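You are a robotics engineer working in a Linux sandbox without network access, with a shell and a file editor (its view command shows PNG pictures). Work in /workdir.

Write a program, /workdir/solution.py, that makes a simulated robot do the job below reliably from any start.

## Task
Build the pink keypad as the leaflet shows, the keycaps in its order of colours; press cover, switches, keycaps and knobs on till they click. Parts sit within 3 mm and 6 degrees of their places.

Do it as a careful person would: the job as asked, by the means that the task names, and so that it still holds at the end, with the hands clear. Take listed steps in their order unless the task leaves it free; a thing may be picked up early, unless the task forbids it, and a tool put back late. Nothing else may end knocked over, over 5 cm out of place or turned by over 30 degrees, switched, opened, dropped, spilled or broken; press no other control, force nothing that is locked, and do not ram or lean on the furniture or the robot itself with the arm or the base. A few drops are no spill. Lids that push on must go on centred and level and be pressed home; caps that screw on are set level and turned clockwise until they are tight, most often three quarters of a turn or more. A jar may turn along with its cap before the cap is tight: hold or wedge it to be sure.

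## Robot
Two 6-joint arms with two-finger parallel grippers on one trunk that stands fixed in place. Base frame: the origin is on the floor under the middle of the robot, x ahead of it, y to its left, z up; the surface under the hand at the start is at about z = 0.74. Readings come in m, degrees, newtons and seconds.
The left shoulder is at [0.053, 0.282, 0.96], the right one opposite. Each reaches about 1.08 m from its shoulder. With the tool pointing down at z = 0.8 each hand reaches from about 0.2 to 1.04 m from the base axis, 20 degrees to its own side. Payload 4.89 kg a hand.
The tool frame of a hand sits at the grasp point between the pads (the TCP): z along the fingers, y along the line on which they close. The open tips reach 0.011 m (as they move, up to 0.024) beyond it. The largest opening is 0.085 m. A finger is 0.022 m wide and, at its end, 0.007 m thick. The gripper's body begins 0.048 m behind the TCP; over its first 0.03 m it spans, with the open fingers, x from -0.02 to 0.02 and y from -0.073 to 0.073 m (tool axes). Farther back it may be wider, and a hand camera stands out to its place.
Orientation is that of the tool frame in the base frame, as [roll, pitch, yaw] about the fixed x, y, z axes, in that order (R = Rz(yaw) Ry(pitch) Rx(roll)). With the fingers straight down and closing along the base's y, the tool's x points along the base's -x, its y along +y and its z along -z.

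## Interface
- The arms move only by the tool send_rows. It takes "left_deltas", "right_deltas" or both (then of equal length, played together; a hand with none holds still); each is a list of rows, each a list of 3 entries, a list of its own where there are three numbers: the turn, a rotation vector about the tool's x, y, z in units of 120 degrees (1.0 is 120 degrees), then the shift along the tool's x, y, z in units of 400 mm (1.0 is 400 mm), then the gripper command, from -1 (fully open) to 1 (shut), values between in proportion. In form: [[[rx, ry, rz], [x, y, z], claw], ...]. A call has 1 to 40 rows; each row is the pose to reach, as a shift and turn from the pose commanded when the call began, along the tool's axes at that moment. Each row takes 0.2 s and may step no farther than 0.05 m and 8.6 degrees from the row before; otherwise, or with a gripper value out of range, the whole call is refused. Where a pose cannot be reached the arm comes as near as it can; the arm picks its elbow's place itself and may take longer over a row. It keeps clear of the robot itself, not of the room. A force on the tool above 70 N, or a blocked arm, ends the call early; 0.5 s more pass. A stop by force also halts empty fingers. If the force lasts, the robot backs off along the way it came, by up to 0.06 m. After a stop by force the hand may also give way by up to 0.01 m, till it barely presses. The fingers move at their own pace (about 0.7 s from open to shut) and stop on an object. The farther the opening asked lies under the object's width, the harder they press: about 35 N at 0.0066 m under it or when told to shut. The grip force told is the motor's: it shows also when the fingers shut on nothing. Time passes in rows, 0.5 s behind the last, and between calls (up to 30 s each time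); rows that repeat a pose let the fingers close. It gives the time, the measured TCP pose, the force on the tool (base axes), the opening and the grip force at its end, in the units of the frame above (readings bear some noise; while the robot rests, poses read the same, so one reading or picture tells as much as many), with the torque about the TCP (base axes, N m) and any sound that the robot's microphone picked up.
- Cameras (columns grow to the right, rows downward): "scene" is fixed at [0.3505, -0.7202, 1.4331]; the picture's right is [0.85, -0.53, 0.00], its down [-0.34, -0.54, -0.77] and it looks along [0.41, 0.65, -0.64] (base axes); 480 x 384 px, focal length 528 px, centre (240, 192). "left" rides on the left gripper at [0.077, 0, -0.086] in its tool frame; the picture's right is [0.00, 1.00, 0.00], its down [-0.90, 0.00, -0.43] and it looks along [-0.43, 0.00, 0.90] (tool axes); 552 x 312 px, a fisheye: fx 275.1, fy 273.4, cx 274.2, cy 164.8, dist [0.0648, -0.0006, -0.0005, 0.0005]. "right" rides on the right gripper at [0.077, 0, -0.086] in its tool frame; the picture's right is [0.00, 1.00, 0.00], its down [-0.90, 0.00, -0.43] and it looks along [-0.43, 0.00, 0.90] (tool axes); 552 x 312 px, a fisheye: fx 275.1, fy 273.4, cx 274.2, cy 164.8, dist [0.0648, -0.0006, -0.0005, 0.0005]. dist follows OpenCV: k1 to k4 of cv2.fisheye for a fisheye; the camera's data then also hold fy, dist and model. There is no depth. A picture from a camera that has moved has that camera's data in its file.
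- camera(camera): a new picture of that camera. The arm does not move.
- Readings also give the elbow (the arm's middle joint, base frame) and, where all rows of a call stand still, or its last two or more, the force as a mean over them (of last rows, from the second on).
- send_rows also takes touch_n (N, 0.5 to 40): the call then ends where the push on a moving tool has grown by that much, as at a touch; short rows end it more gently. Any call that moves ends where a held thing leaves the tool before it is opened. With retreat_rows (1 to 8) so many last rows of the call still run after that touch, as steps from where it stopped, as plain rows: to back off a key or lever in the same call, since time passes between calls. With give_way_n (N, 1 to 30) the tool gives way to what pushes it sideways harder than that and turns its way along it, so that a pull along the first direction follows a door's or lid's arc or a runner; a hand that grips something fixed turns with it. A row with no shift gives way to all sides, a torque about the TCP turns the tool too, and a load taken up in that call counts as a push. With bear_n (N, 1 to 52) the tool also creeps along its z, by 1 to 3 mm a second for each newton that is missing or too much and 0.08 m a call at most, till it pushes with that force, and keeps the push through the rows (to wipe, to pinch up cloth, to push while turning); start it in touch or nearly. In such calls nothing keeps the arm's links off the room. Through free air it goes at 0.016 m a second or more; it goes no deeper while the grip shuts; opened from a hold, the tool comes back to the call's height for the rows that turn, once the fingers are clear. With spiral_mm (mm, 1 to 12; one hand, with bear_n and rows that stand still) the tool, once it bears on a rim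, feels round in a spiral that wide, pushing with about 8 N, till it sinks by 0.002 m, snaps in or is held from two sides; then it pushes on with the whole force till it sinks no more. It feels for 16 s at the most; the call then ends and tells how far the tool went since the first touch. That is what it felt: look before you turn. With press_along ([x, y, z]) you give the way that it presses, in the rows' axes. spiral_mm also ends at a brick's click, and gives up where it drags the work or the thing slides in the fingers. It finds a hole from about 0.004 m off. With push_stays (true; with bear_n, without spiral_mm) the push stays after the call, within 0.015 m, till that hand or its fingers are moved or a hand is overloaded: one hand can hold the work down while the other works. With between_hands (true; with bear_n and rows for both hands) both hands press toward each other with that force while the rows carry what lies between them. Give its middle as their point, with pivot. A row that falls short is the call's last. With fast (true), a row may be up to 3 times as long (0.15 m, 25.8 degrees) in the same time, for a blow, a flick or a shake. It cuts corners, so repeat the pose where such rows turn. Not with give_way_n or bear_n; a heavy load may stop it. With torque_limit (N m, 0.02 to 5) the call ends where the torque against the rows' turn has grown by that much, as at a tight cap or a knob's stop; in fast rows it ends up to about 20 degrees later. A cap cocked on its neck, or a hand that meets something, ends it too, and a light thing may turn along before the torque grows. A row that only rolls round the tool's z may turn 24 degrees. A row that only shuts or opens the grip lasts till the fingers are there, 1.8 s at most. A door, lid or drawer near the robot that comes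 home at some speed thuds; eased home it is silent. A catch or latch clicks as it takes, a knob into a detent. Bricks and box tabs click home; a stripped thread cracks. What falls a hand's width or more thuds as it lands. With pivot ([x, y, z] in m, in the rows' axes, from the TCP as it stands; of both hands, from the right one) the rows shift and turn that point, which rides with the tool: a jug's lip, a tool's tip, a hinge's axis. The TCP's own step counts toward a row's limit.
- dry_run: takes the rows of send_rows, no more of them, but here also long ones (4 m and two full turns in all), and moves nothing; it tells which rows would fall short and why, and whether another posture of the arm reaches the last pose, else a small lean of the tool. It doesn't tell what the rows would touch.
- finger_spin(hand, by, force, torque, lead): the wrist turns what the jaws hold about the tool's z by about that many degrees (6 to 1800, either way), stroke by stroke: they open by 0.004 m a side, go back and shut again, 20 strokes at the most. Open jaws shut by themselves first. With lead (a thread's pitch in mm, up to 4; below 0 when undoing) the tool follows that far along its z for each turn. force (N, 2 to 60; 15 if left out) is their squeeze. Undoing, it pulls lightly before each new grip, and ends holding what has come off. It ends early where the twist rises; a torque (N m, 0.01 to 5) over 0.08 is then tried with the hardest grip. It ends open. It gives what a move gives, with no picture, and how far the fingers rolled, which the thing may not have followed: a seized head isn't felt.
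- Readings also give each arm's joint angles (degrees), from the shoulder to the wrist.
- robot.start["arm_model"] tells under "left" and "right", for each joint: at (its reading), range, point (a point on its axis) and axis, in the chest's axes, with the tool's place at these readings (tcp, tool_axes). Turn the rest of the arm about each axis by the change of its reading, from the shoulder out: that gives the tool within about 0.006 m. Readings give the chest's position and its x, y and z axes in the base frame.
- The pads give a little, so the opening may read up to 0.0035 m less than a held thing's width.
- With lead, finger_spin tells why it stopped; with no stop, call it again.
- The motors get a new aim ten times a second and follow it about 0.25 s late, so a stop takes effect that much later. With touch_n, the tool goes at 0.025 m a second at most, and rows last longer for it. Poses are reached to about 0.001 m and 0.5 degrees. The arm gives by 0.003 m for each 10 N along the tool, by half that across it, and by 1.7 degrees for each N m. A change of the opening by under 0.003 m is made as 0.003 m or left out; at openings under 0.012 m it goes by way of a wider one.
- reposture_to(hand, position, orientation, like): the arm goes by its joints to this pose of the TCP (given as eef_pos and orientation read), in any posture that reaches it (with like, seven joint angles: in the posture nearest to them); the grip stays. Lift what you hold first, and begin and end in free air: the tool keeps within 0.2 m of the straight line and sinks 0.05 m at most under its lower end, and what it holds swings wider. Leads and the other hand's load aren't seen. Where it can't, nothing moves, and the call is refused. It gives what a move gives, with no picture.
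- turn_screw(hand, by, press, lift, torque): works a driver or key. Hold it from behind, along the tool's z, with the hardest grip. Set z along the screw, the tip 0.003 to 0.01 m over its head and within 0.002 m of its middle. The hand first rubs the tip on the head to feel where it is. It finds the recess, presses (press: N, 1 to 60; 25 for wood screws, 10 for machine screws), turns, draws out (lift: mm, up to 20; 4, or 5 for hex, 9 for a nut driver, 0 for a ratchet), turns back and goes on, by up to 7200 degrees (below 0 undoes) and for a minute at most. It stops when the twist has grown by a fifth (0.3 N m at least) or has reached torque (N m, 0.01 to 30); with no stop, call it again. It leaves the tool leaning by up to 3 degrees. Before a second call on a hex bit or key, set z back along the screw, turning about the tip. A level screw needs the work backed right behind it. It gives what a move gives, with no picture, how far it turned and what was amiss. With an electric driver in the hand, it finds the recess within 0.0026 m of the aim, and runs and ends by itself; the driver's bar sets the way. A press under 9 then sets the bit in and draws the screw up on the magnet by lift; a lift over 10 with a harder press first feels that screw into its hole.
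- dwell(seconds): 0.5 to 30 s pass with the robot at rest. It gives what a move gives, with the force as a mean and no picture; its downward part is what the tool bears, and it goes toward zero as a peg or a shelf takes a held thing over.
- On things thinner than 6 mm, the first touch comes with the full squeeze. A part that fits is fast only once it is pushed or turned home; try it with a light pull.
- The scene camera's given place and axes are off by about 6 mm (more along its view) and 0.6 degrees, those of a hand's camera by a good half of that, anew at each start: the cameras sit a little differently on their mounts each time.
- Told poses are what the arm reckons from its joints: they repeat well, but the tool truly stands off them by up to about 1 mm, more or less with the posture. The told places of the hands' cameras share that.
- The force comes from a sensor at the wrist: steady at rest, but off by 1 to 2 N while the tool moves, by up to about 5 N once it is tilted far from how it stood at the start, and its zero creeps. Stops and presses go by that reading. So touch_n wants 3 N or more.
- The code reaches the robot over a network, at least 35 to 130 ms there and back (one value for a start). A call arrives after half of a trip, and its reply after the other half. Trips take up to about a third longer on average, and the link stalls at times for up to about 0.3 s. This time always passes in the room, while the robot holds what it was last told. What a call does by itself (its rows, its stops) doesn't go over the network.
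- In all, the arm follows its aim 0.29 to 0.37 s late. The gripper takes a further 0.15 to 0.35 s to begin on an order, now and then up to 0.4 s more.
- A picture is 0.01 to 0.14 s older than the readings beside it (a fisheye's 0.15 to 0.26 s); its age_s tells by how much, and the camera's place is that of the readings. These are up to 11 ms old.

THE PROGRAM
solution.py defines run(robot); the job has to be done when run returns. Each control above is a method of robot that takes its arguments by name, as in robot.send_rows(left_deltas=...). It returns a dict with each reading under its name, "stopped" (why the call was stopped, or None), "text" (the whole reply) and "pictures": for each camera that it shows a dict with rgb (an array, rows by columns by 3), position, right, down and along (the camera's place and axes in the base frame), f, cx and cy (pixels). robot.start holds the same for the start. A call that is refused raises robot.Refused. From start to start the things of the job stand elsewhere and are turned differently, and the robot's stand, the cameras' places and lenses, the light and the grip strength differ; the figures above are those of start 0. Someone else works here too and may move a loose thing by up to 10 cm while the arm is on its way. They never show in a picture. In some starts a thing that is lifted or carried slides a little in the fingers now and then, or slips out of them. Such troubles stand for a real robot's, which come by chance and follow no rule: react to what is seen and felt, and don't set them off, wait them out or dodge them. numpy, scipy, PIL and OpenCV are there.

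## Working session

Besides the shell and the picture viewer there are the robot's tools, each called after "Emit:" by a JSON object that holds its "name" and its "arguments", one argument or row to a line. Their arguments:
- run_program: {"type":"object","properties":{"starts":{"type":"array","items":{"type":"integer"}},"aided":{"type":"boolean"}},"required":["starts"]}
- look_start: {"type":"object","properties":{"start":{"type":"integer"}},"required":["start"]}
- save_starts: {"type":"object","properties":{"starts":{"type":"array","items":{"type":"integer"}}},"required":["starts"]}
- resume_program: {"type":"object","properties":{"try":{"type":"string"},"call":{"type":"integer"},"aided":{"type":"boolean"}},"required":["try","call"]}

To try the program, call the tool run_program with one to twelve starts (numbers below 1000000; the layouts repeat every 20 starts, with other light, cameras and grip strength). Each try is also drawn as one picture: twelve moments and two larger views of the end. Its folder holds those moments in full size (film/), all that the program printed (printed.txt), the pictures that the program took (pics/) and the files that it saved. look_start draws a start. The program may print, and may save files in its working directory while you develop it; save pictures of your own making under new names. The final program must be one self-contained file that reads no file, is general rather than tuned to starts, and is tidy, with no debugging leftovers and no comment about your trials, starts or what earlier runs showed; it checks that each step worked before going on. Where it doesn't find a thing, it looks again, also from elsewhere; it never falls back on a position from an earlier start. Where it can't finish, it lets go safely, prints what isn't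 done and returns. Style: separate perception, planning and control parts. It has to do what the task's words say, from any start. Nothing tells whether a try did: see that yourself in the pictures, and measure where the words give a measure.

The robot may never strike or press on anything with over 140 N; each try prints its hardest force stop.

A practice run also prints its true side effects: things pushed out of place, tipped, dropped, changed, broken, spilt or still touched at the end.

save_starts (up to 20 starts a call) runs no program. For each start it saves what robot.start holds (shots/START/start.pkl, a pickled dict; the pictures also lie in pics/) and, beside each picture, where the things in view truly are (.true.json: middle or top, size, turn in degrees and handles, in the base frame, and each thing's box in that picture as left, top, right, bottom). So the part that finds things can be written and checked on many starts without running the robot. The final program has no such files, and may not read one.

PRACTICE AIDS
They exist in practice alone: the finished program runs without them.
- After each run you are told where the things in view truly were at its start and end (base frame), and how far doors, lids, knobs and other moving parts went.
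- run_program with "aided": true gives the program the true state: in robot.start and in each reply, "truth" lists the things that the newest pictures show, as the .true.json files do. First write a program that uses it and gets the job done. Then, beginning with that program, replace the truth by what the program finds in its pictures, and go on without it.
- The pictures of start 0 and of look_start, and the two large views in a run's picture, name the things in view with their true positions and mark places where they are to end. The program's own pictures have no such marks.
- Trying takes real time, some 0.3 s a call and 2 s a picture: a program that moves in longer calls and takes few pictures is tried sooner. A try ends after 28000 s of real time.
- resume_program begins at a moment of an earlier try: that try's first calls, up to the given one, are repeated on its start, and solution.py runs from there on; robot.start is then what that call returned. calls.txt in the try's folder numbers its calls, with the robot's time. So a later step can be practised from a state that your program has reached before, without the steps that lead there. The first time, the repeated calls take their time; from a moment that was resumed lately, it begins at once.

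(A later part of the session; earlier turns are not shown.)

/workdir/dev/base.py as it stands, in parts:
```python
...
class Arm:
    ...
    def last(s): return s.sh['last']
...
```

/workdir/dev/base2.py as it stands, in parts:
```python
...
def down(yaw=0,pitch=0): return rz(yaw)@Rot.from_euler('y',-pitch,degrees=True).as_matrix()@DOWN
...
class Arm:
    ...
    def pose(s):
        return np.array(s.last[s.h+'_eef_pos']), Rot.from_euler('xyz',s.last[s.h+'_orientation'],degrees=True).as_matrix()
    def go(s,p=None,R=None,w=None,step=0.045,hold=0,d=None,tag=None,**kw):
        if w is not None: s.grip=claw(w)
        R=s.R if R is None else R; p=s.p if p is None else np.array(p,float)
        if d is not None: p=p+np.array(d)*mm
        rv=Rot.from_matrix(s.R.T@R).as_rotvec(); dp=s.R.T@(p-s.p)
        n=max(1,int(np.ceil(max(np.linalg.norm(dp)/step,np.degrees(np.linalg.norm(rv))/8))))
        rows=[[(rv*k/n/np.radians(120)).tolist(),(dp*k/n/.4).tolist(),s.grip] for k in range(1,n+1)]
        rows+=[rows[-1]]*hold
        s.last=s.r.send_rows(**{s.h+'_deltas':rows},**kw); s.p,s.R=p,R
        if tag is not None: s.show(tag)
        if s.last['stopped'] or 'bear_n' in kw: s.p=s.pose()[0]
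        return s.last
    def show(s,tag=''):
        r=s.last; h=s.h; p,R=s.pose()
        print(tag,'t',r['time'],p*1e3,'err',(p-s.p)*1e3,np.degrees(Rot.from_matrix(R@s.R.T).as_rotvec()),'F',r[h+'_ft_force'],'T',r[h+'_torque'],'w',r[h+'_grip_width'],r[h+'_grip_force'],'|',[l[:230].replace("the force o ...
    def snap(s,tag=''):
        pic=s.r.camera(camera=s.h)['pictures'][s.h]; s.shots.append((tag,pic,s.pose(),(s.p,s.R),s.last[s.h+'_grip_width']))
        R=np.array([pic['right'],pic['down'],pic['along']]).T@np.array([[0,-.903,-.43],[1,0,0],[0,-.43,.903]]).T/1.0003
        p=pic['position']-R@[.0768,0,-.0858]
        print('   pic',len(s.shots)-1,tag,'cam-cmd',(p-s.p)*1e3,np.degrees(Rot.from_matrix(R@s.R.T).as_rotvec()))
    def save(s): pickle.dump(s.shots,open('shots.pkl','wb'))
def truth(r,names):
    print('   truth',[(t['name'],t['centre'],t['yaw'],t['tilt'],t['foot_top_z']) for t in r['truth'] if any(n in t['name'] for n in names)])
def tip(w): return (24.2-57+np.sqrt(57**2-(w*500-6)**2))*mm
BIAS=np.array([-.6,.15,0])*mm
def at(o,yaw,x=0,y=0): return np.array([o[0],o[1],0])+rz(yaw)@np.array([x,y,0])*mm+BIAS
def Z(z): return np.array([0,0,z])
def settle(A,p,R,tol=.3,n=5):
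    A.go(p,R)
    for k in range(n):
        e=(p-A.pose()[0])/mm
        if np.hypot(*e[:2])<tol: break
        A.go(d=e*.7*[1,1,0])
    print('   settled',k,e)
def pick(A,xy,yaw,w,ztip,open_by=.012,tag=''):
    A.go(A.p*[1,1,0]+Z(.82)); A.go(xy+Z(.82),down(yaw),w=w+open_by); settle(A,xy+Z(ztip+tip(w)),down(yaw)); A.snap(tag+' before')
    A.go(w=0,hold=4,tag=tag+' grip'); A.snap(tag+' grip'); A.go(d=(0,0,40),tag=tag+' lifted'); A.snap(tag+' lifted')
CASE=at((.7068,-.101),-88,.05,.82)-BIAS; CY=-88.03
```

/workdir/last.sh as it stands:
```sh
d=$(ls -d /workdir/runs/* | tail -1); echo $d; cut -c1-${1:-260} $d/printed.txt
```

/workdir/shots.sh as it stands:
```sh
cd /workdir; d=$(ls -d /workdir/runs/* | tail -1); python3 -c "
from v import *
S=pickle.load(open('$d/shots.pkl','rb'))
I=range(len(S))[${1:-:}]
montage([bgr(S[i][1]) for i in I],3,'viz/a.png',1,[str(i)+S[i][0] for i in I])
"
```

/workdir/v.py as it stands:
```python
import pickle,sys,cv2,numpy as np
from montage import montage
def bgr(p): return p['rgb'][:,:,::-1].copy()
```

View /workdir/viz/a.png

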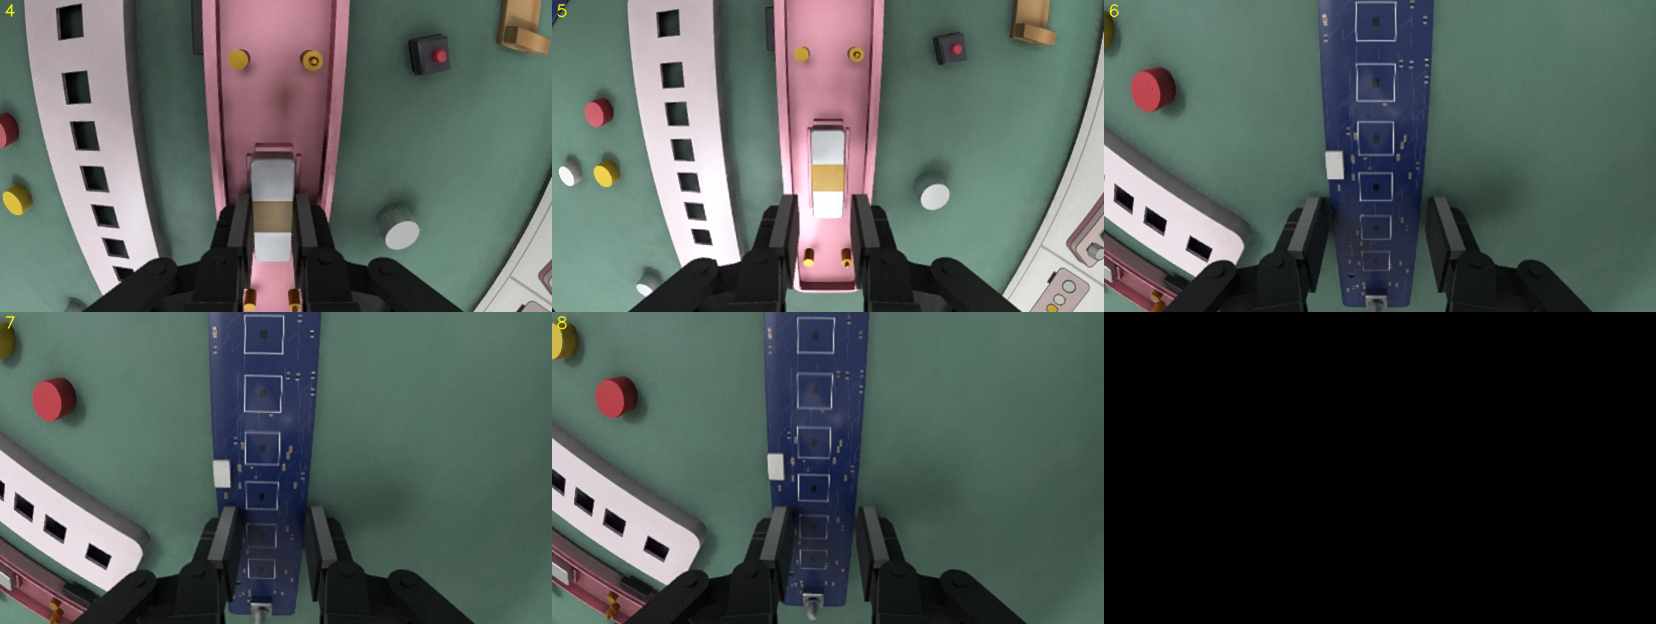

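```bash
cd /workdir; python3 - <<'E'
s=open('dev/base2.py').read()
s=s.replace("        if s.last['stopped'] or 'bear_n' in kw: s.p=s.pose()[0]\n","        if s.last['stopped'] or 'bear_n' in kw: s.p=s.pose()[0]\n        elif not kw and np.linalg.norm(s.p-s.pose()[0])>.0015 and np.linalg.norm(s.last[s.h+'_ft_force'])<2.5: s.p=s.pose()[0]\n")
s=s.replace("print(tag,'t',r['time'],p*1e3,'err',(p-s.p)*1e3,np.degrees(Rot.from_matrix(R@s.R.T).as_rotvec()),","print(tag,r['time'],p*1e3,np.degrees(Rot.from_matrix(R@s.R.T).as_rotvec()).round(1),")
s=s.replace("        print('   pic',len(s.shots)-1,tag,'cam-cmd',(p-s.p)*1e3,np.degrees(Rot.from_matrix(R@s.R.T).as_rotvec()))\n","")
s=s.replace("""A.snap(tag+' before')""","")
s=s.replace("""A.go(w=0,hold=4,tag=tag+' grip'); A.snap(tag+' grip');""","A.go(w=0,hold=4);")
open('dev/base2.py','w').write(s)
E
cat > dev/e5.py <<'E'
def run(robot):
    A=Arm(robot,'right'); L=Arm(robot,'left')
    L.go([0.45,0.45,1.0])
    try:
        pick(A,at((.729,-.279),-3,.43,.09),-3.34,.0175,.7445,tag='bat')
        A.go(at(CASE,CY)+Z(.81),down(CY)); settle(A,at(CASE,CY,.4,0)+Z(.7445+.0048+tip(.0175)+.008),down(CY))
        A.go(d=(0,0,-11),touch_n=4,step=.002,tag='bat down')
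        if A.p[2]>.776: A.go(hold=5,bear_n=8,spiral_mm=2,tag='spiral')
        A.go(w=.024,hold=3); A.go(d=(0,0,40)); truth(A.last,['batt','case'])
        B=at((.5315,.0333),-145,-.31,.45)-BIAS
        pick(A,at(B,-145.06,83),-145.06+90,.012,.7425,tag='board'); truth(A.last,['board'])
        A.go(at(CASE,CY,83)+Z(.81),down(CY+90)); A.snap('high'); settle(A,at(CASE,CY,83)+Z(.7585+tip(.012)+.007),down(CY+90)); A.snap('board over'); truth(A.last,['board'])
        A.go(d=(0,0,-10),touch_n=4,step=.002,tag='board down'); A.snap('down');truth(A.last,['board'])
        A.go(w=.022,hold=3,tag='open'); A.snap('open'); A.go(d=(0,0,40),tag='up'); A.go(at(CASE,CY)+Z(.82),w=.06); A.snap(); truth(A.last,['batt','case','board'])
        V=at((.62,-.1),-90,-.12,.69)-BIAS
        pick(A,at(V,-89.87),-89.87,.052,.7425,tag='cover')
        A.go(d=(0,0,10)); A.go(at(CASE,CY)+Z(.815),down(CY)); settle(A,at(CASE,CY)+Z(.7425+.0118+tip(.052)+.027),down(CY)); A.snap('cover over')
        A.go(d=(0,0,-30),touch_n=4,step=.002,tag='cover down'); A.snap('down'); truth(A.last,['cover','case','board'])
        for k in range(8):
            A.go(d=(0,0,-1),tag='push')
            if 'click' in A.last['text']: break
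        truth(A.last,['cover','case','board'])
        A.go(w=.062,hold=3,tag='open'); A.go(d=(0,0,40),tag='up'); A.snap(); truth(A.last,['cover','case','board'])
    finally:
        A.save()
E
cat dev/base2.py dev/e5.py > solution.py
```

```text
(no output)
```

Emit:
{"name": "run_program", "arguments": {
  "starts": [0],
  "aided": true
}}

```text
start 0: the program ran to its end; ended at 107 s after 78 calls; force stops 0; side effects: none; picture: runs/007_start0/film.png
truly, at the start (base frame, m): keypad case middle [0.704, -0.101, 0.75], turned -88.0 degrees; keypad battery middle [0.728, -0.279, 0.745], turned -3.0 degrees; keypad board middle [0.531, 0.033, 0.75], turned -145.0 degrees; keypad cover middle [0.62, -0.1, 0.746], turned -90.0 degrees; key switch middle [0.655, 0.107, 0.748], turned 141.0 degrees; white keycap middle [0.505, -0.113, 0.745], turned 86.0 degrees; key switch middle [0.706, 0.045, 0.748], turned 89.0 degrees; yellow keycap middle [0.547, -0.111, 0.745], turned 161.0 degrees; key switch middle [0.672, 0.063, 0.748], turned -24.0 degrees; teal keycap middle [0.931, -0.373, 0.745], turned -1.0 degrees; key switch middle [0.829, 0.213, 0.748], turned -95.0 degrees; purple keycap middle [0.682, -0.336, 0.745], turned 155.0 degrees; key switch middle [0.768, -0.027, 0.748], turned -71.0 degrees; red keycap middle [0.555, -0.066, 0.745], turned 157.0 degrees; key switch middle [0.752, 0.071, 0.748], turned -104.0 degrees; green keycap middle [0.779, -0.212, 0.745], turned 73.0 degrees
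truly, at the end (base frame, m): keypad case middle [0.705, -0.101, 0.75], turned -88.0 degrees; keypad battery middle [0.707, -0.102, 0.75], turned -88.0 degrees; keypad board middle [0.707, -0.101, 0.766], turned -88.0 degrees; keypad cover middle [0.707, -0.102, 0.759], turned -88.0 degrees; key switch middle [0.655, 0.107, 0.748], turned 141.0 degrees; white keycap middle [0.505, -0.113, 0.745], turned 86.0 degrees; key switch middle [0.706, 0.045, 0.748], turned 89.0 degrees; yellow keycap middle [0.547, -0.111, 0.745], turned 161.0 degrees; key switch middle [0.672, 0.063, 0.748], turned -24.0 degrees; teal keycap middle [0.931, -0.373, 0.745], turned -1.0 degrees; key switch middle [0.829, 0.213, 0.748], turned -95.0 degrees; purple keycap middle [0.682, -0.336, 0.745], turned 155.0 degrees; key switch middle [0.768, -0.027, 0.748], turned -71.0 degrees; red keycap middle [0.555, -0.066, 0.745], turned 157.0 degrees; key switch middle [0.752, 0.071, 0.748], turned -104.0 degrees; green keycap middle [0.779, -0.212, 0.745], turned 73.0 degrees
7])]
open 71.8 [ 710.1 -183.3  783.3] [-0.1 -0.   0. ] F [-0.2, 0.1, 0.5] T [-0.01, -0.02, 0.01] w 0.022 0.0 | []
up 72.9 [ 710.2 -183.7  822.9] [-0.1 -0.   0. ] F [0.0, -0.8, 0.0] T [0.1, 0.0, 0.0] w 0.022 0.0 | []
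   truth [('keypad case', [0.705, -0.101, 0.75], -88.0, 0, [0.74, 0.76]), ('keypad battery', [0.707, -0.101, 0.75], -88.0, 0, [0.745, 0.756]), ('keypad board', [0.707, -0.101, 0.766], -88.0, 0, [0.756, 0.776])]
   settled 4 [-0.61  0.97  0.38]
cover lifted 88.9 [620.7 -99.3 802.9] [0.1 0.1 0.1] F [-1.0, -0.3, -0.8] T [0.05, -0.14, 0.0] w 0.0521 34.3 | []
   settled 0 [0.22 0.13 0.08]
cover down 96.0 [ 707.2 -100.7  776.2] [0.1 0.  0. ] F [-0.6, -0.3, 1.3] T [0.04, -0.05, 0.0] w 0.0521 34.2 | ["stopped in row 16 (right hand): touch's line, as far along as the tool got"]
   truth [('keypad case', [0.705, -0.101, 0.75], -88.0, 0, [0.74, 0.76]), ('keypad board', [0.707, -0.101, 0.767], -88.0, 0, [0.756, 0.777]), ('keypad cover', [0.707, -0.102, 0.759], -88.0, 0, [0.753, 0.765])]
push 97.0 [ 707.2 -100.7  776. ] [0.1 0.  0. ] F [-0.5, 0.4, 3.2] T [-0.02, 0.02, 0.01] w 0.0521 34.5 | []
push 98.1 [ 707.2 -100.7  776. ] [0.1 0.  0. ] F [-0.9, -0.1, 6.0] T [0.01, 0.05, 0.01] w 0.0521 34.6 | []
push 99.0 [ 707.3 -100.7  776. ] [0.1 0.  0. ] F [-1.5, -0.2, 7.4] T [-0.01, 0.04, 0.01] w 0.0521 34.6 | []
push 99.9 [ 707.4 -100.6  775.9] [0.1 0.  0. ] F [-2.0, -0.3, 9.6] T [-0.02, 0.05, 0.0] w 0.0521 34.5 | []
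push 100.9 [ 707.4 -100.7  775.9] [0.1 0.  0. ] F [-0.8, 1.3, 11.4] T [-0.01, 0.12, 0.0] w 0.0521 34.4 | []
push 101.8 [ 707.5 -100.7  775.9] [0.1 0.  0.1] F [-2.9, -0.7, 13.6] T [-0.02, 0.12, 0.0] w 0.0521 34.6 | []
push 102.8 [ 707.6 -100.6  775.9] [0.1 0.  0.1] F [-2.1, 1.5, 15.7] T [-0.06, 0.13, 0.02] w 0.0521 34.7 | []
push 103.7 [ 707.6 -100.6  775.8] [0.1 0.  0.1] F [-2.6, 0.9, 17.3] T [-0.02, 0.17, 0.05] w 0.0521 34.6 | []
   truth [('keypad case', [0.705, -0.101, 0.75], -88.0, 0, [0.74, 0.76]), ('keypad board', [0.707, -0.101, 0.766], -88.0, 0, [0.756, 0.776]), ('keypad cover', [0.708, -0.102, 0.759], -88.0, 0, [0.753, 0.764])]
open 106.0 [ 707.6 -100.6  775.2] [0.1 0.  0. ] F [-0.3, 0.6, 0.4] T [-0.08, -0.05, 0.01] w 0.0623 0.2 | []
up 107.0 [ 706.8 -101.1  807.7] [0.1 0.  0. ] F [-0.6, -0.1, -1.1] T [0.01, -0.07, 0.0] w 0.0623 0.1 | []
   truth [('keypad case', [0.705, -0.101, 0.75], -88.0, 0, [0.74, 0.76]), ('keypad board', [0.707, -0.101, 0.766], -88.0, 0, [0.756, 0.776]), ('keypad cover', [0.707, -0.102, 0.759], -88.0, 0, [0.753, 0.764])]
```

```bash
cd /workdir; ./last.sh 300 | head -20; ./shots.sh 1:
```

```text
/workdir/runs/007_start0
   settled 4 [-0.47  1.02 -0.17]
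bat lifted 14.5 [ 728.7 -278.6  808.7] [ 0.1 -0.   0.1] F [0.0, -0.4, -1.1] T [0.06, 0.01, 0.0] w 0.0181 34.9 | []
   settled 4 [-0.47  0.13  0.13]
bat down 25.0 [ 706.8 -101.7  777.6] [ 0.  -0.   0.2] F [-0.3, 0.0, -0.3] T [0.0, -0.03, 0.0] w 0.0181 34.7 | ["stopped in row 5 (right hand): touch's line, as far along as the tool got"]
spiral 42.5 [ 706.6 -102.4  773.3] [ 0.2 -0.4  0.1] F [3.3, 3.1, 7.2] T [0.04, -0.17, -0.06] w 0.0181 34.9 | ['the right tool went since the first touch: [-0.0004, -0.0009, -0.0003]']
   truth [('keypad case', [0.704, -0.101, 0.75], -88.0, 0, [0.74, 0.76]), ('keypad battery', [0.707, -0.101, 0.75], -88.0, 0, [0.745, 0.756])]
   settled 4 [ 0.77 -0.28  0.1 ]
board lifted 57.7 [463.5 -14.6 806. ] [0.2 0.3 0.1] F [-1.2, 0.5, 0.1] T [-0.08, -0.14, 0.0] w 0.012 35.0 | []
   truth [('keypad board', [0.531, 0.033, 0.789], -145.0, 0, [0.779, 0.799])]
   settled 4 [ 0.27  0.38 -0.5 ]
   truth [('keypad board', [0.707, -0.101, 0.773], -88.0, 0, [0.763, 0.783])]
board down 69.8 [ 710.1 -183.3  783.3] [-0.1 -0.   0. ] F [0.3, 0.3, 0.9] T [-0.03, 0.04, 0.0] w 0.012 34.4 | ["stopped in row 6 (right hand): touch's line, as far along as the tool got"]
   truth [('keypad board', [0.707, -0.101, 0.767], -88.0, 0, [0.756, 0.777])]
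open 71.8 [ 710.1 -183.3  783.3] [-0.1 -0.   0. ] F [-0.2, 0.1, 0.5] T [-0.01, -0.02, 0.01] w 0.022 0.0 | []
up 72.9 [ 710.2 -183.7  822.9] [-0.1 -0.   0. ] F [0.0, -0.8, 0.0] T [0.1, 0.0, 0.0] w 0.022 0.0 | []
   truth [('keypad case', [0.705, -0.101, 0.75], -88.0, 0, [0.74, 0.76]), ('keypad battery', [0.707, -0.101, 0.75], -88.0, 0, [0.745, 0.756]), ('keypad board', [0.707, -0.101, 0.766], -88.0, 0, [0.756, 0.776])]
   settled 4 [-0.61  0.97  0.38]
cover lifted 88.9 [620.7 -99.3 802.9] [0.1 0.1 0.1] F [-1.0, -0.3, -0.8] T [0.05, -0.14, 0.0] w 0.0521 34.3 | []
   settled 0 [0.22 0.13 0.08]
```

View /workdir/viz/a.png

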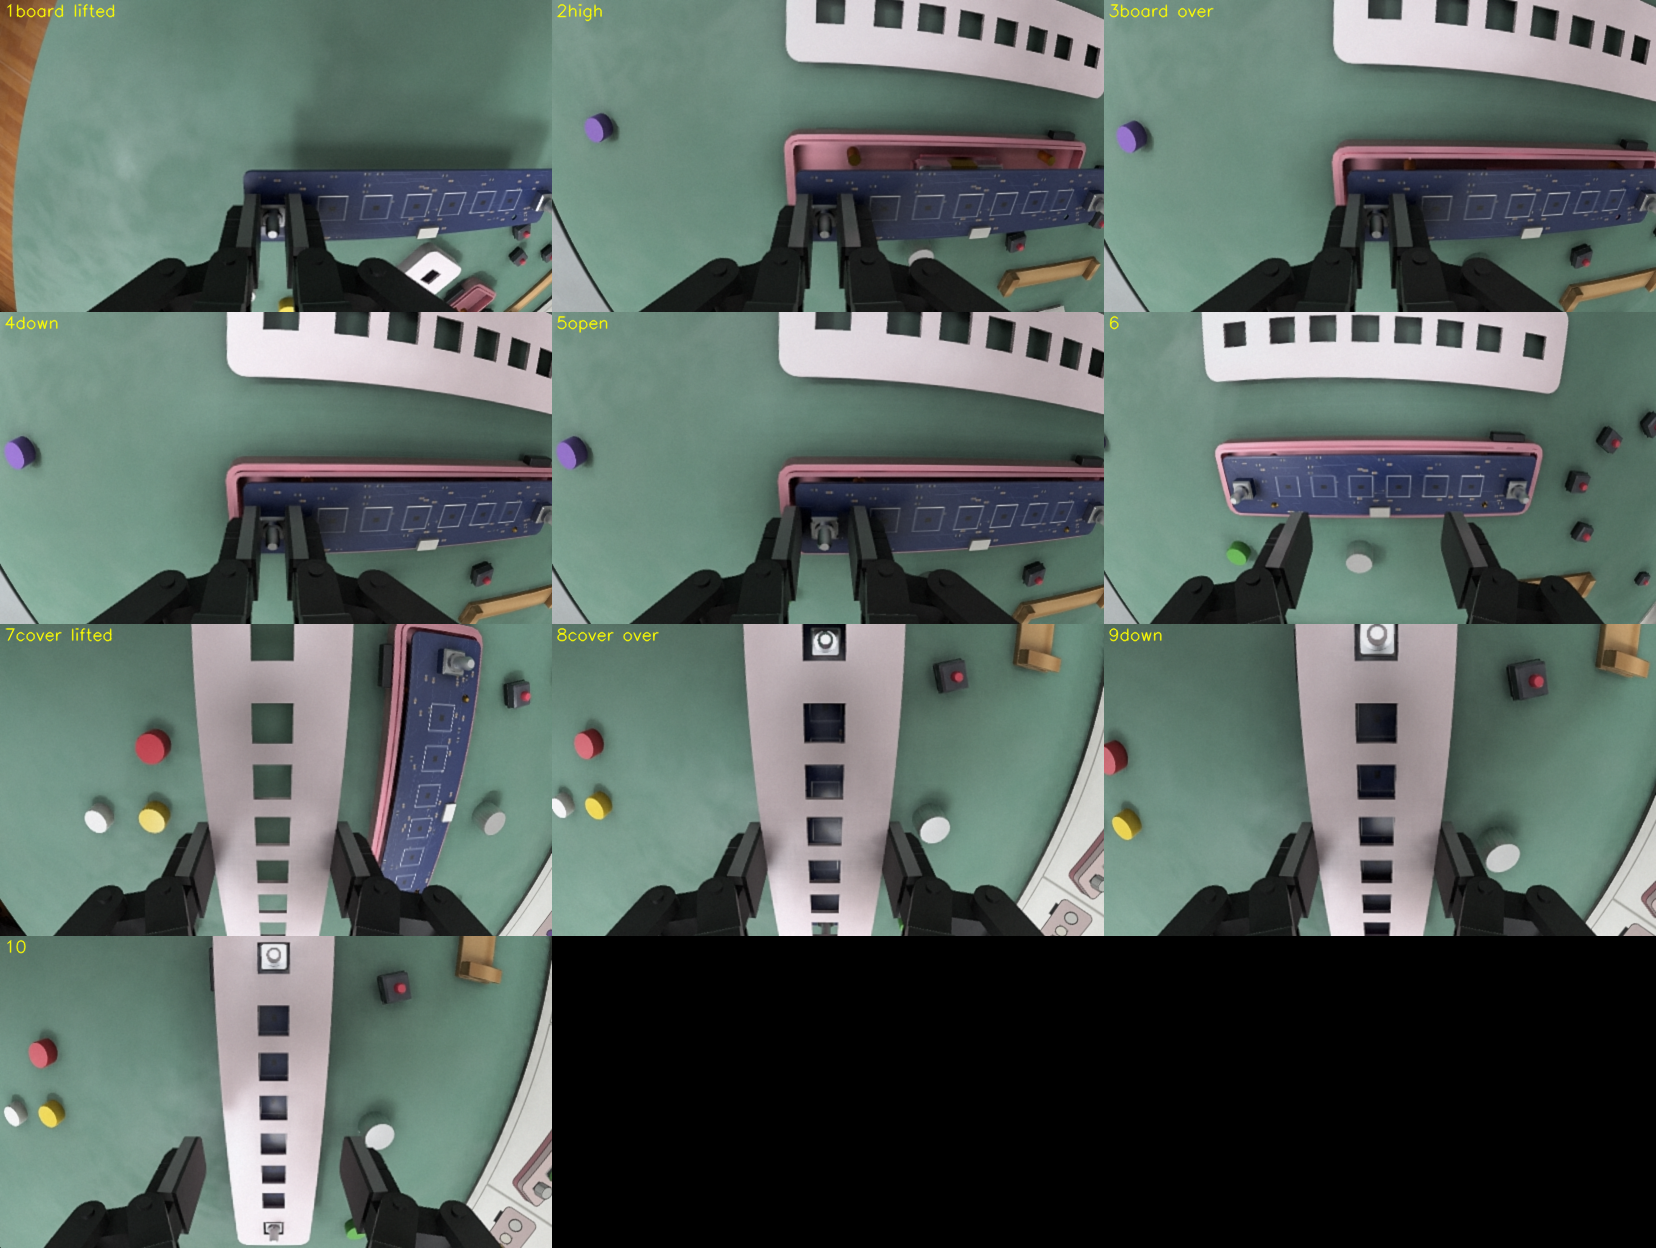

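```bash
cd /workdir; tail -18 runs/007_start0/calls.txt | head -6; cat > dev/e6.py <<'E'
def push(A,n,tag):
    for k in range(n):
        A.go(d=(0,0,-1.5),tag=tag)
        if 'click' in A.last['text']: break
def run(robot):
    A=Arm(robot,'right'); A.grip=1; A.R=down(CY)
    try:
        push(A,14,'cover')
        A.go(A.pose()[0]); A.go(w=.062,hold=3,tag='open'); A.go(d=(0,0,40)); A.snap(); truth(A.last,['cover','case'])
        S=at((.655,.107),141,-.11,-.81)-BIAS
        pick(A,at(S,0),141-180,.0156,.7456,tag='sw')
        A.go(at(CASE,CY,-55)+Z(.815),down(CY+180)); settle(A,at(CASE,CY,-55)+Z(.7456+.0228+tip(.0156)+.003),down(CY+180)); A.snap('sw over')
        A.go(d=(0,0,-12),touch_n=4,step=.002,tag='sw down'); A.snap('down')
        if A.p[2]>.7456+.0228+tip(.0156)-.002: A.go(hold=5,bear_n=8,spiral_mm=2,tag='spiral'); A.snap('spiral')
        push(A,10,'sw')
        A.go(A.pose()[0]); A.go(w=.026,hold=3,tag='open'); A.go(d=(0,0,30)); A.snap(); truth(A.last,['switch','cover'])
        pick(A,at((.5058,-.113),0),0,.018,.7425,tag='cap')
        A.go(at(CASE,CY,-55)+Z(.82),down(CY+180)); settle(A,at(CASE,CY,-55)+Z(.7425+.033+tip(.018)+.003),down(CY+180)); A.snap('cap over')
        A.go(d=(0,0,-12),touch_n=4,step=.002,tag='cap down'); A.snap('down')
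        A.go(hold=5,bear_n=20,spiral_mm=2,tag='spiral'); A.snap('spiral')
        A.go(w=.028,hold=3,tag='open'); A.go(d=(0,0,30)); A.snap(); truth(A.last,['white'])
    finally:
        A.save()
E
cat dev/base2.py dev/e6.py > solution.py
```

```text
61 89.0 s camera
62 90.0 s send_rows
63 91.1 s send_rows
64 92.0 s send_rows
65 92.1 s camera
66 96.0 s send_rows
```

Emit:
{"name": "resume_program", "arguments": {
  "try": "007_start0",
  "call": 66,
  "aided": true
}}

```text
start 0: the program ran to its end; ended at 183 s after 66 calls; force stops 0; side effects: none; picture: runs/008_start0/film.png
truly, at the start (base frame, m): keypad case middle [0.704, -0.101, 0.75], turned -88.0 degrees; keypad battery middle [0.728, -0.279, 0.745], turned -3.0 degrees; keypad board middle [0.531, 0.033, 0.75], turned -145.0 degrees; keypad cover middle [0.62, -0.1, 0.746], turned -90.0 degrees; key switch middle [0.655, 0.107, 0.748], turned 141.0 degrees; white keycap middle [0.505, -0.113, 0.745], turned 86.0 degrees; key switch middle [0.706, 0.045, 0.748], turned 89.0 degrees; yellow keycap middle [0.547, -0.111, 0.745], turned 161.0 degrees; key switch middle [0.672, 0.063, 0.748], turned -24.0 degrees; teal keycap middle [0.931, -0.373, 0.745], turned -1.0 degrees; key switch middle [0.829, 0.213, 0.748], turned -95.0 degrees; purple keycap middle [0.682, -0.336, 0.745], turned 155.0 degrees; key switch middle [0.768, -0.027, 0.748], turned -71.0 degrees; red keycap middle [0.555, -0.066, 0.745], turned 157.0 degrees; key switch middle [0.752, 0.071, 0.748], turned -104.0 degrees; green keycap middle [0.779, -0.212, 0.745], turned 73.0 degrees
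truly, at the end (base frame, m): keypad case middle [0.705, -0.102, 0.75], turned -88.0 degrees; keypad battery middle [0.707, -0.102, 0.75], turned -88.0 degrees; keypad board middle [0.708, -0.101, 0.766], turned -88.0 degrees; keypad cover middle [0.708, -0.102, 0.758], turned -88.0 degrees; key switch middle [0.706, -0.047, 0.766], turned -88.0 degrees; white keycap middle [0.706, -0.047, 0.776], turned 178.0 degrees; key switch middle [0.706, 0.045, 0.748], turned 89.0 degrees; yellow keycap middle [0.547, -0.111, 0.745], turned 161.0 degrees; key switch middle [0.672, 0.063, 0.748], turned -24.0 degrees; teal keycap middle [0.931, -0.373, 0.745], turned -1.0 degrees; key switch middle [0.829, 0.213, 0.748], turned -95.0 degrees; purple keycap middle [0.682, -0.336, 0.745], turned 155.0 degrees; key switch middle [0.768, -0.027, 0.748], turned -71.0 degrees; red keycap middle [0.555, -0.066, 0.745], turned 157.0 degrees; key switch middle [0.752, 0.071, 0.748], turned -104.0 degrees; green keycap middle [0.779, -0.212, 0.745], turned 73.0 degrees
.16, 0.01] w 0.0144 35.2 | ["stopped in row 6 (right hand): touch's line, as far along as the tool got"]
sw 128.8 [705.3 -46.4 789. ] [ 0.3  0.  -0.2] F [-1.8, -0.8, 4.7] T [0.05, -0.16, 0.01] w 0.0144 34.0 | []
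sw 129.7 [705.3 -46.3 788.9] [ 0.2 -0.2 -0.2] F [-0.5, -1.9, 6.3] T [-0.05, -0.16, 0.02] w 0.0144 35.0 | []
sw 130.8 [705.5 -46.7 787.9] [ 0.2  0.  -0.2] F [-2.4, -1.7, 7.4] T [0.0, -0.04, 0.01] w 0.0144 34.4 | ['heard: snap']
sw 131.7 [705.4 -46.6 787.9] [ 0.1 -0.2 -0.2] F [-1.5, -2.6, 10.3] T [-0.09, -0.06, 0.01] w 0.0144 34.5 | []
sw 132.6 [705.4 -46.6 787.9] [ 0.1 -0.2 -0.2] F [-2.1, -3.0, 12.6] T [-0.09, -0.08, 0.01] w 0.0144 34.7 | []
sw 133.5 [705.4 -46.6 787.9] [ 0.1 -0.2 -0.2] F [-3.3, -3.3, 16.5] T [-0.13, -0.05, 0.01] w 0.0144 35.1 | []
sw 134.4 [705.4 -46.6 787.9] [ 0.1 -0.2 -0.2] F [-3.9, -3.9, 18.5] T [-0.09, -0.03, 0.01] w 0.0144 35.1 | []
sw 135.4 [705.4 -46.5 787.9] [ 0.1 -0.2 -0.2] F [-4.8, -4.5, 23.0] T [-0.11, 0.03, 0.01] w 0.0144 34.9 | []
sw 136.4 [705.5 -46.5 787.9] [ 0.1 -0.2 -0.2] F [-5.4, -4.8, 24.4] T [-0.11, 0.05, 0.01] w 0.0144 35.0 | []
sw 137.3 [705.5 -46.5 787.9] [ 0.1 -0.3 -0.2] F [-6.6, -5.6, 29.1] T [-0.09, 0.07, 0.01] w 0.0144 34.7 | []
open 140.1 [705.6 -46.5 788. ] [ 0.2  0.  -0.2] F [-1.0, -0.1, 0.0] T [0.01, -0.15, 0.01] w 0.0264 0.1 | []
   truth [('keypad cover', [0.707, -0.101, 0.758], -88.0, 0, [0.752, 0.763]), ('key switch', [0.705, -0.046, 0.766], -88.0, 0, [0.758, 0.774]), ('key switch', [0.706, 0.045, 0.748], 89.0, 0, [0.74, 0.755]), ('key switch', [0.672, 0.063, 0.748], -24.0, 0, [0.74, 0.755]), ('key switch', [0.829, 0.213, 0.748], -95.0, 0, [0.74, 0.755]), ('key switch', [0.768, -0.027, 0.748], -71.0, 0, [0.74, 0.755]), ('key switch', [0.752, 0.071, 0.748], -104.0, 0, [0.74, 0.755])]
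   settled 2 [-0.2   0.15  0.22]
cap lifted 151.3 [ 505.4 -113.2  806.7] [0.  0.1 0. ] F [-0.3, -0.2, -0.1] T [0.02, -0.06, 0.0] w 0.0181 34.2 | []
   settled 4 [ 0.63 -0.3  -0.08]
cap down 161.9 [705.4 -45.7 797.9] [ 0.  -0.1  0. ] F [0.0, -0.5, 1.1] T [0.1, 0.0, 0.0] w 0.0181 34.9 | ["stopped in row 5 (right hand): touch's line, as far along as the tool got"]
spiral 179.5 [705.2 -46.5 797.8] [ 0.2 -0.6 -1. ] F [3.6, 1.1, 6.4] T [0.1, -0.19, 0.0] w 0.0181 34.9 | ['the right tool went since the first touch: [-0.0004, -0.0008, 0.0002]']
open 182.0 [705.3 -46.3 798. ] [ 0.2 -0.6 -1. ] F [-0.4, -0.9, -0.6] T [0.14, -0.05, 0.0] w 0.0276 0.1 | []
   truth [('white keycap', [0.706, -0.047, 0.776], 178.0, 0, [0.771, 0.781])]
```

```bash
cd /workdir; ./last.sh 200 | head -24; ./shots.sh 0:
```

```text
/workdir/runs/008_start0
cover 96.9 [ 707.3 -101.   776. ] [0.1 0.  0. ] F [-0.6, 0.1, 3.1] T [0.02, 0.0, 0.01] w 0.0521 34.4 | []
cover 98.0 [ 707.3 -101.   776. ] [0.1 0.  0. ] F [-1.6, -0.2, 7.5] T [-0.01, 0.04, 0.01] w 0.0521 34.9 | []
cover 98.9 [ 707.5 -100.9  775.9] [0.1 0.  0. ] F [-2.0, -0.5, 9.4] T [0.01, 0.06, 0.01] w 0.0521 34.5 | []
cover 99.9 [ 707.5 -101.   775.9] [0.1 0.  0. ] F [-1.2, 1.2, 12.9] T [-0.02, 0.14, 0.0] w 0.0521 34.8 | []
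cover 100.8 [ 707.7 -100.9  775.9] [0.1 0.  0.1] F [-3.8, -1.3, 15.5] T [0.0, 0.11, 0.0] w 0.0521 34.3 | []
cover 101.8 [ 707.7 -100.9  775.8] [0.1 0.  0.1] F [-3.3, 0.9, 19.4] T [-0.06, 0.18, 0.02] w 0.0521 34.2 | []
cover 102.7 [ 707.7 -100.9  775.7] [ 0.2 -0.1  0.1] F [-4.2, 0.6, 21.2] T [-0.07, 0.16, 0.03] w 0.0521 34.3 | []
cover 103.6 [ 707.2 -100.7  774.7] [0.1 0.  0.1] F [-5.4, 0.0, 21.9] T [0.04, 0.19, 0.01] w 0.0521 34.8 | ['heard: snap']
cover 104.6 [ 707.2 -100.7  774.7] [0.1 0.  0.1] F [-5.5, -0.8, 26.1] T [0.07, 0.22, 0.02] w 0.0521 34.2 | []
cover 105.5 [ 707.1 -100.7  774.6] [ 0.1 -0.2  0.1] F [-7.9, -1.0, 30.7] T [-0.01, 0.12, 0.01] w 0.0521 34.7 | []
cover 106.4 [ 707.2 -100.7  774.5] [ 0.1 -0.3  0. ] F [-8.3, -1.6, 32.0] T [0.03, 0.11, 0.0] w 0.0521 34.6 | []
cover 107.3 [ 707.3 -100.4  773.7] [ 0.2 -0.4  0. ] F [-8.8, -1.7, 32.8] T [0.04, 0.07, -0.02] w 0.0521 34.8 | []
cover 108.2 [ 707.1 -100.5  770.8] [ 0.1 -0.6  0. ] F [-9.4, -0.6, 30.2] T [-0.03, -0.12, -0.05] w 0.0521 34.4 | []
cover 109.2 [ 707.1 -100.5  770.8] [ 0.1 -0.6  0. ] F [-8.0, -0.8, 31.7] T [-0.05, -0.04, -0.04] w 0.0521 35.3 | []
open 112.0 [ 707.2 -100.5  771. ] [ 0.1 -0.3  0. ] F [-0.9, -0.2, 0.5] T [0.04, -0.13, 0.0] w 0.0623 0.0 | []
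   truth [('keypad case', [0.705, -0.101, 0.75], -88.0, 0, [0.74, 0.76]), ('keypad cover', [0.707, -0.101, 0.758], -88.0, 0, [0.752, 0.763])]
   settled 0 [-0.1   0.01  0.27]
sw lifted 120.6 [654.9 107.2 810.1] [0.1 0.1 0. ] F [-1.1, 0.3, 0.3] T [-0.04, -0.14, 0.0] w 0.0144 34.6 | []
   settled 0 [-0.17  0.1  -0.43]
sw down 127.7 [705.2 -46.4 789.1] [ 0.3  0.  -0.2] F [-1.1, -0.6, 1.3] T [0.06, -0.16, 0.01] w 0.0144 35.2 | ["stopped in row 6 (right hand): touch's line, as far along as the tool got"]
sw 128.8 [705.3 -46.4 789. ] [ 0.3  0.  -0.2] F [-1.8, -0.8, 4.7] T [0.05, -0.16, 0.01] w 0.0144 34.0 | []
sw 129.7 [705.3 -46.3 788.9] [ 0.2 -0.2 -0.2] F [-0.5, -1.9, 6.3] T [-0.05, -0.16, 0.02] w 0.0144 35.0 | []
sw 130.8 [705.5 -46.7 787.9] [ 0.2  0.  -0.2] F [-2.4, -1.7, 7.4] T [0.0, -0.04, 0.01] w 0.0144 34.4 | ['heard: snap']
```

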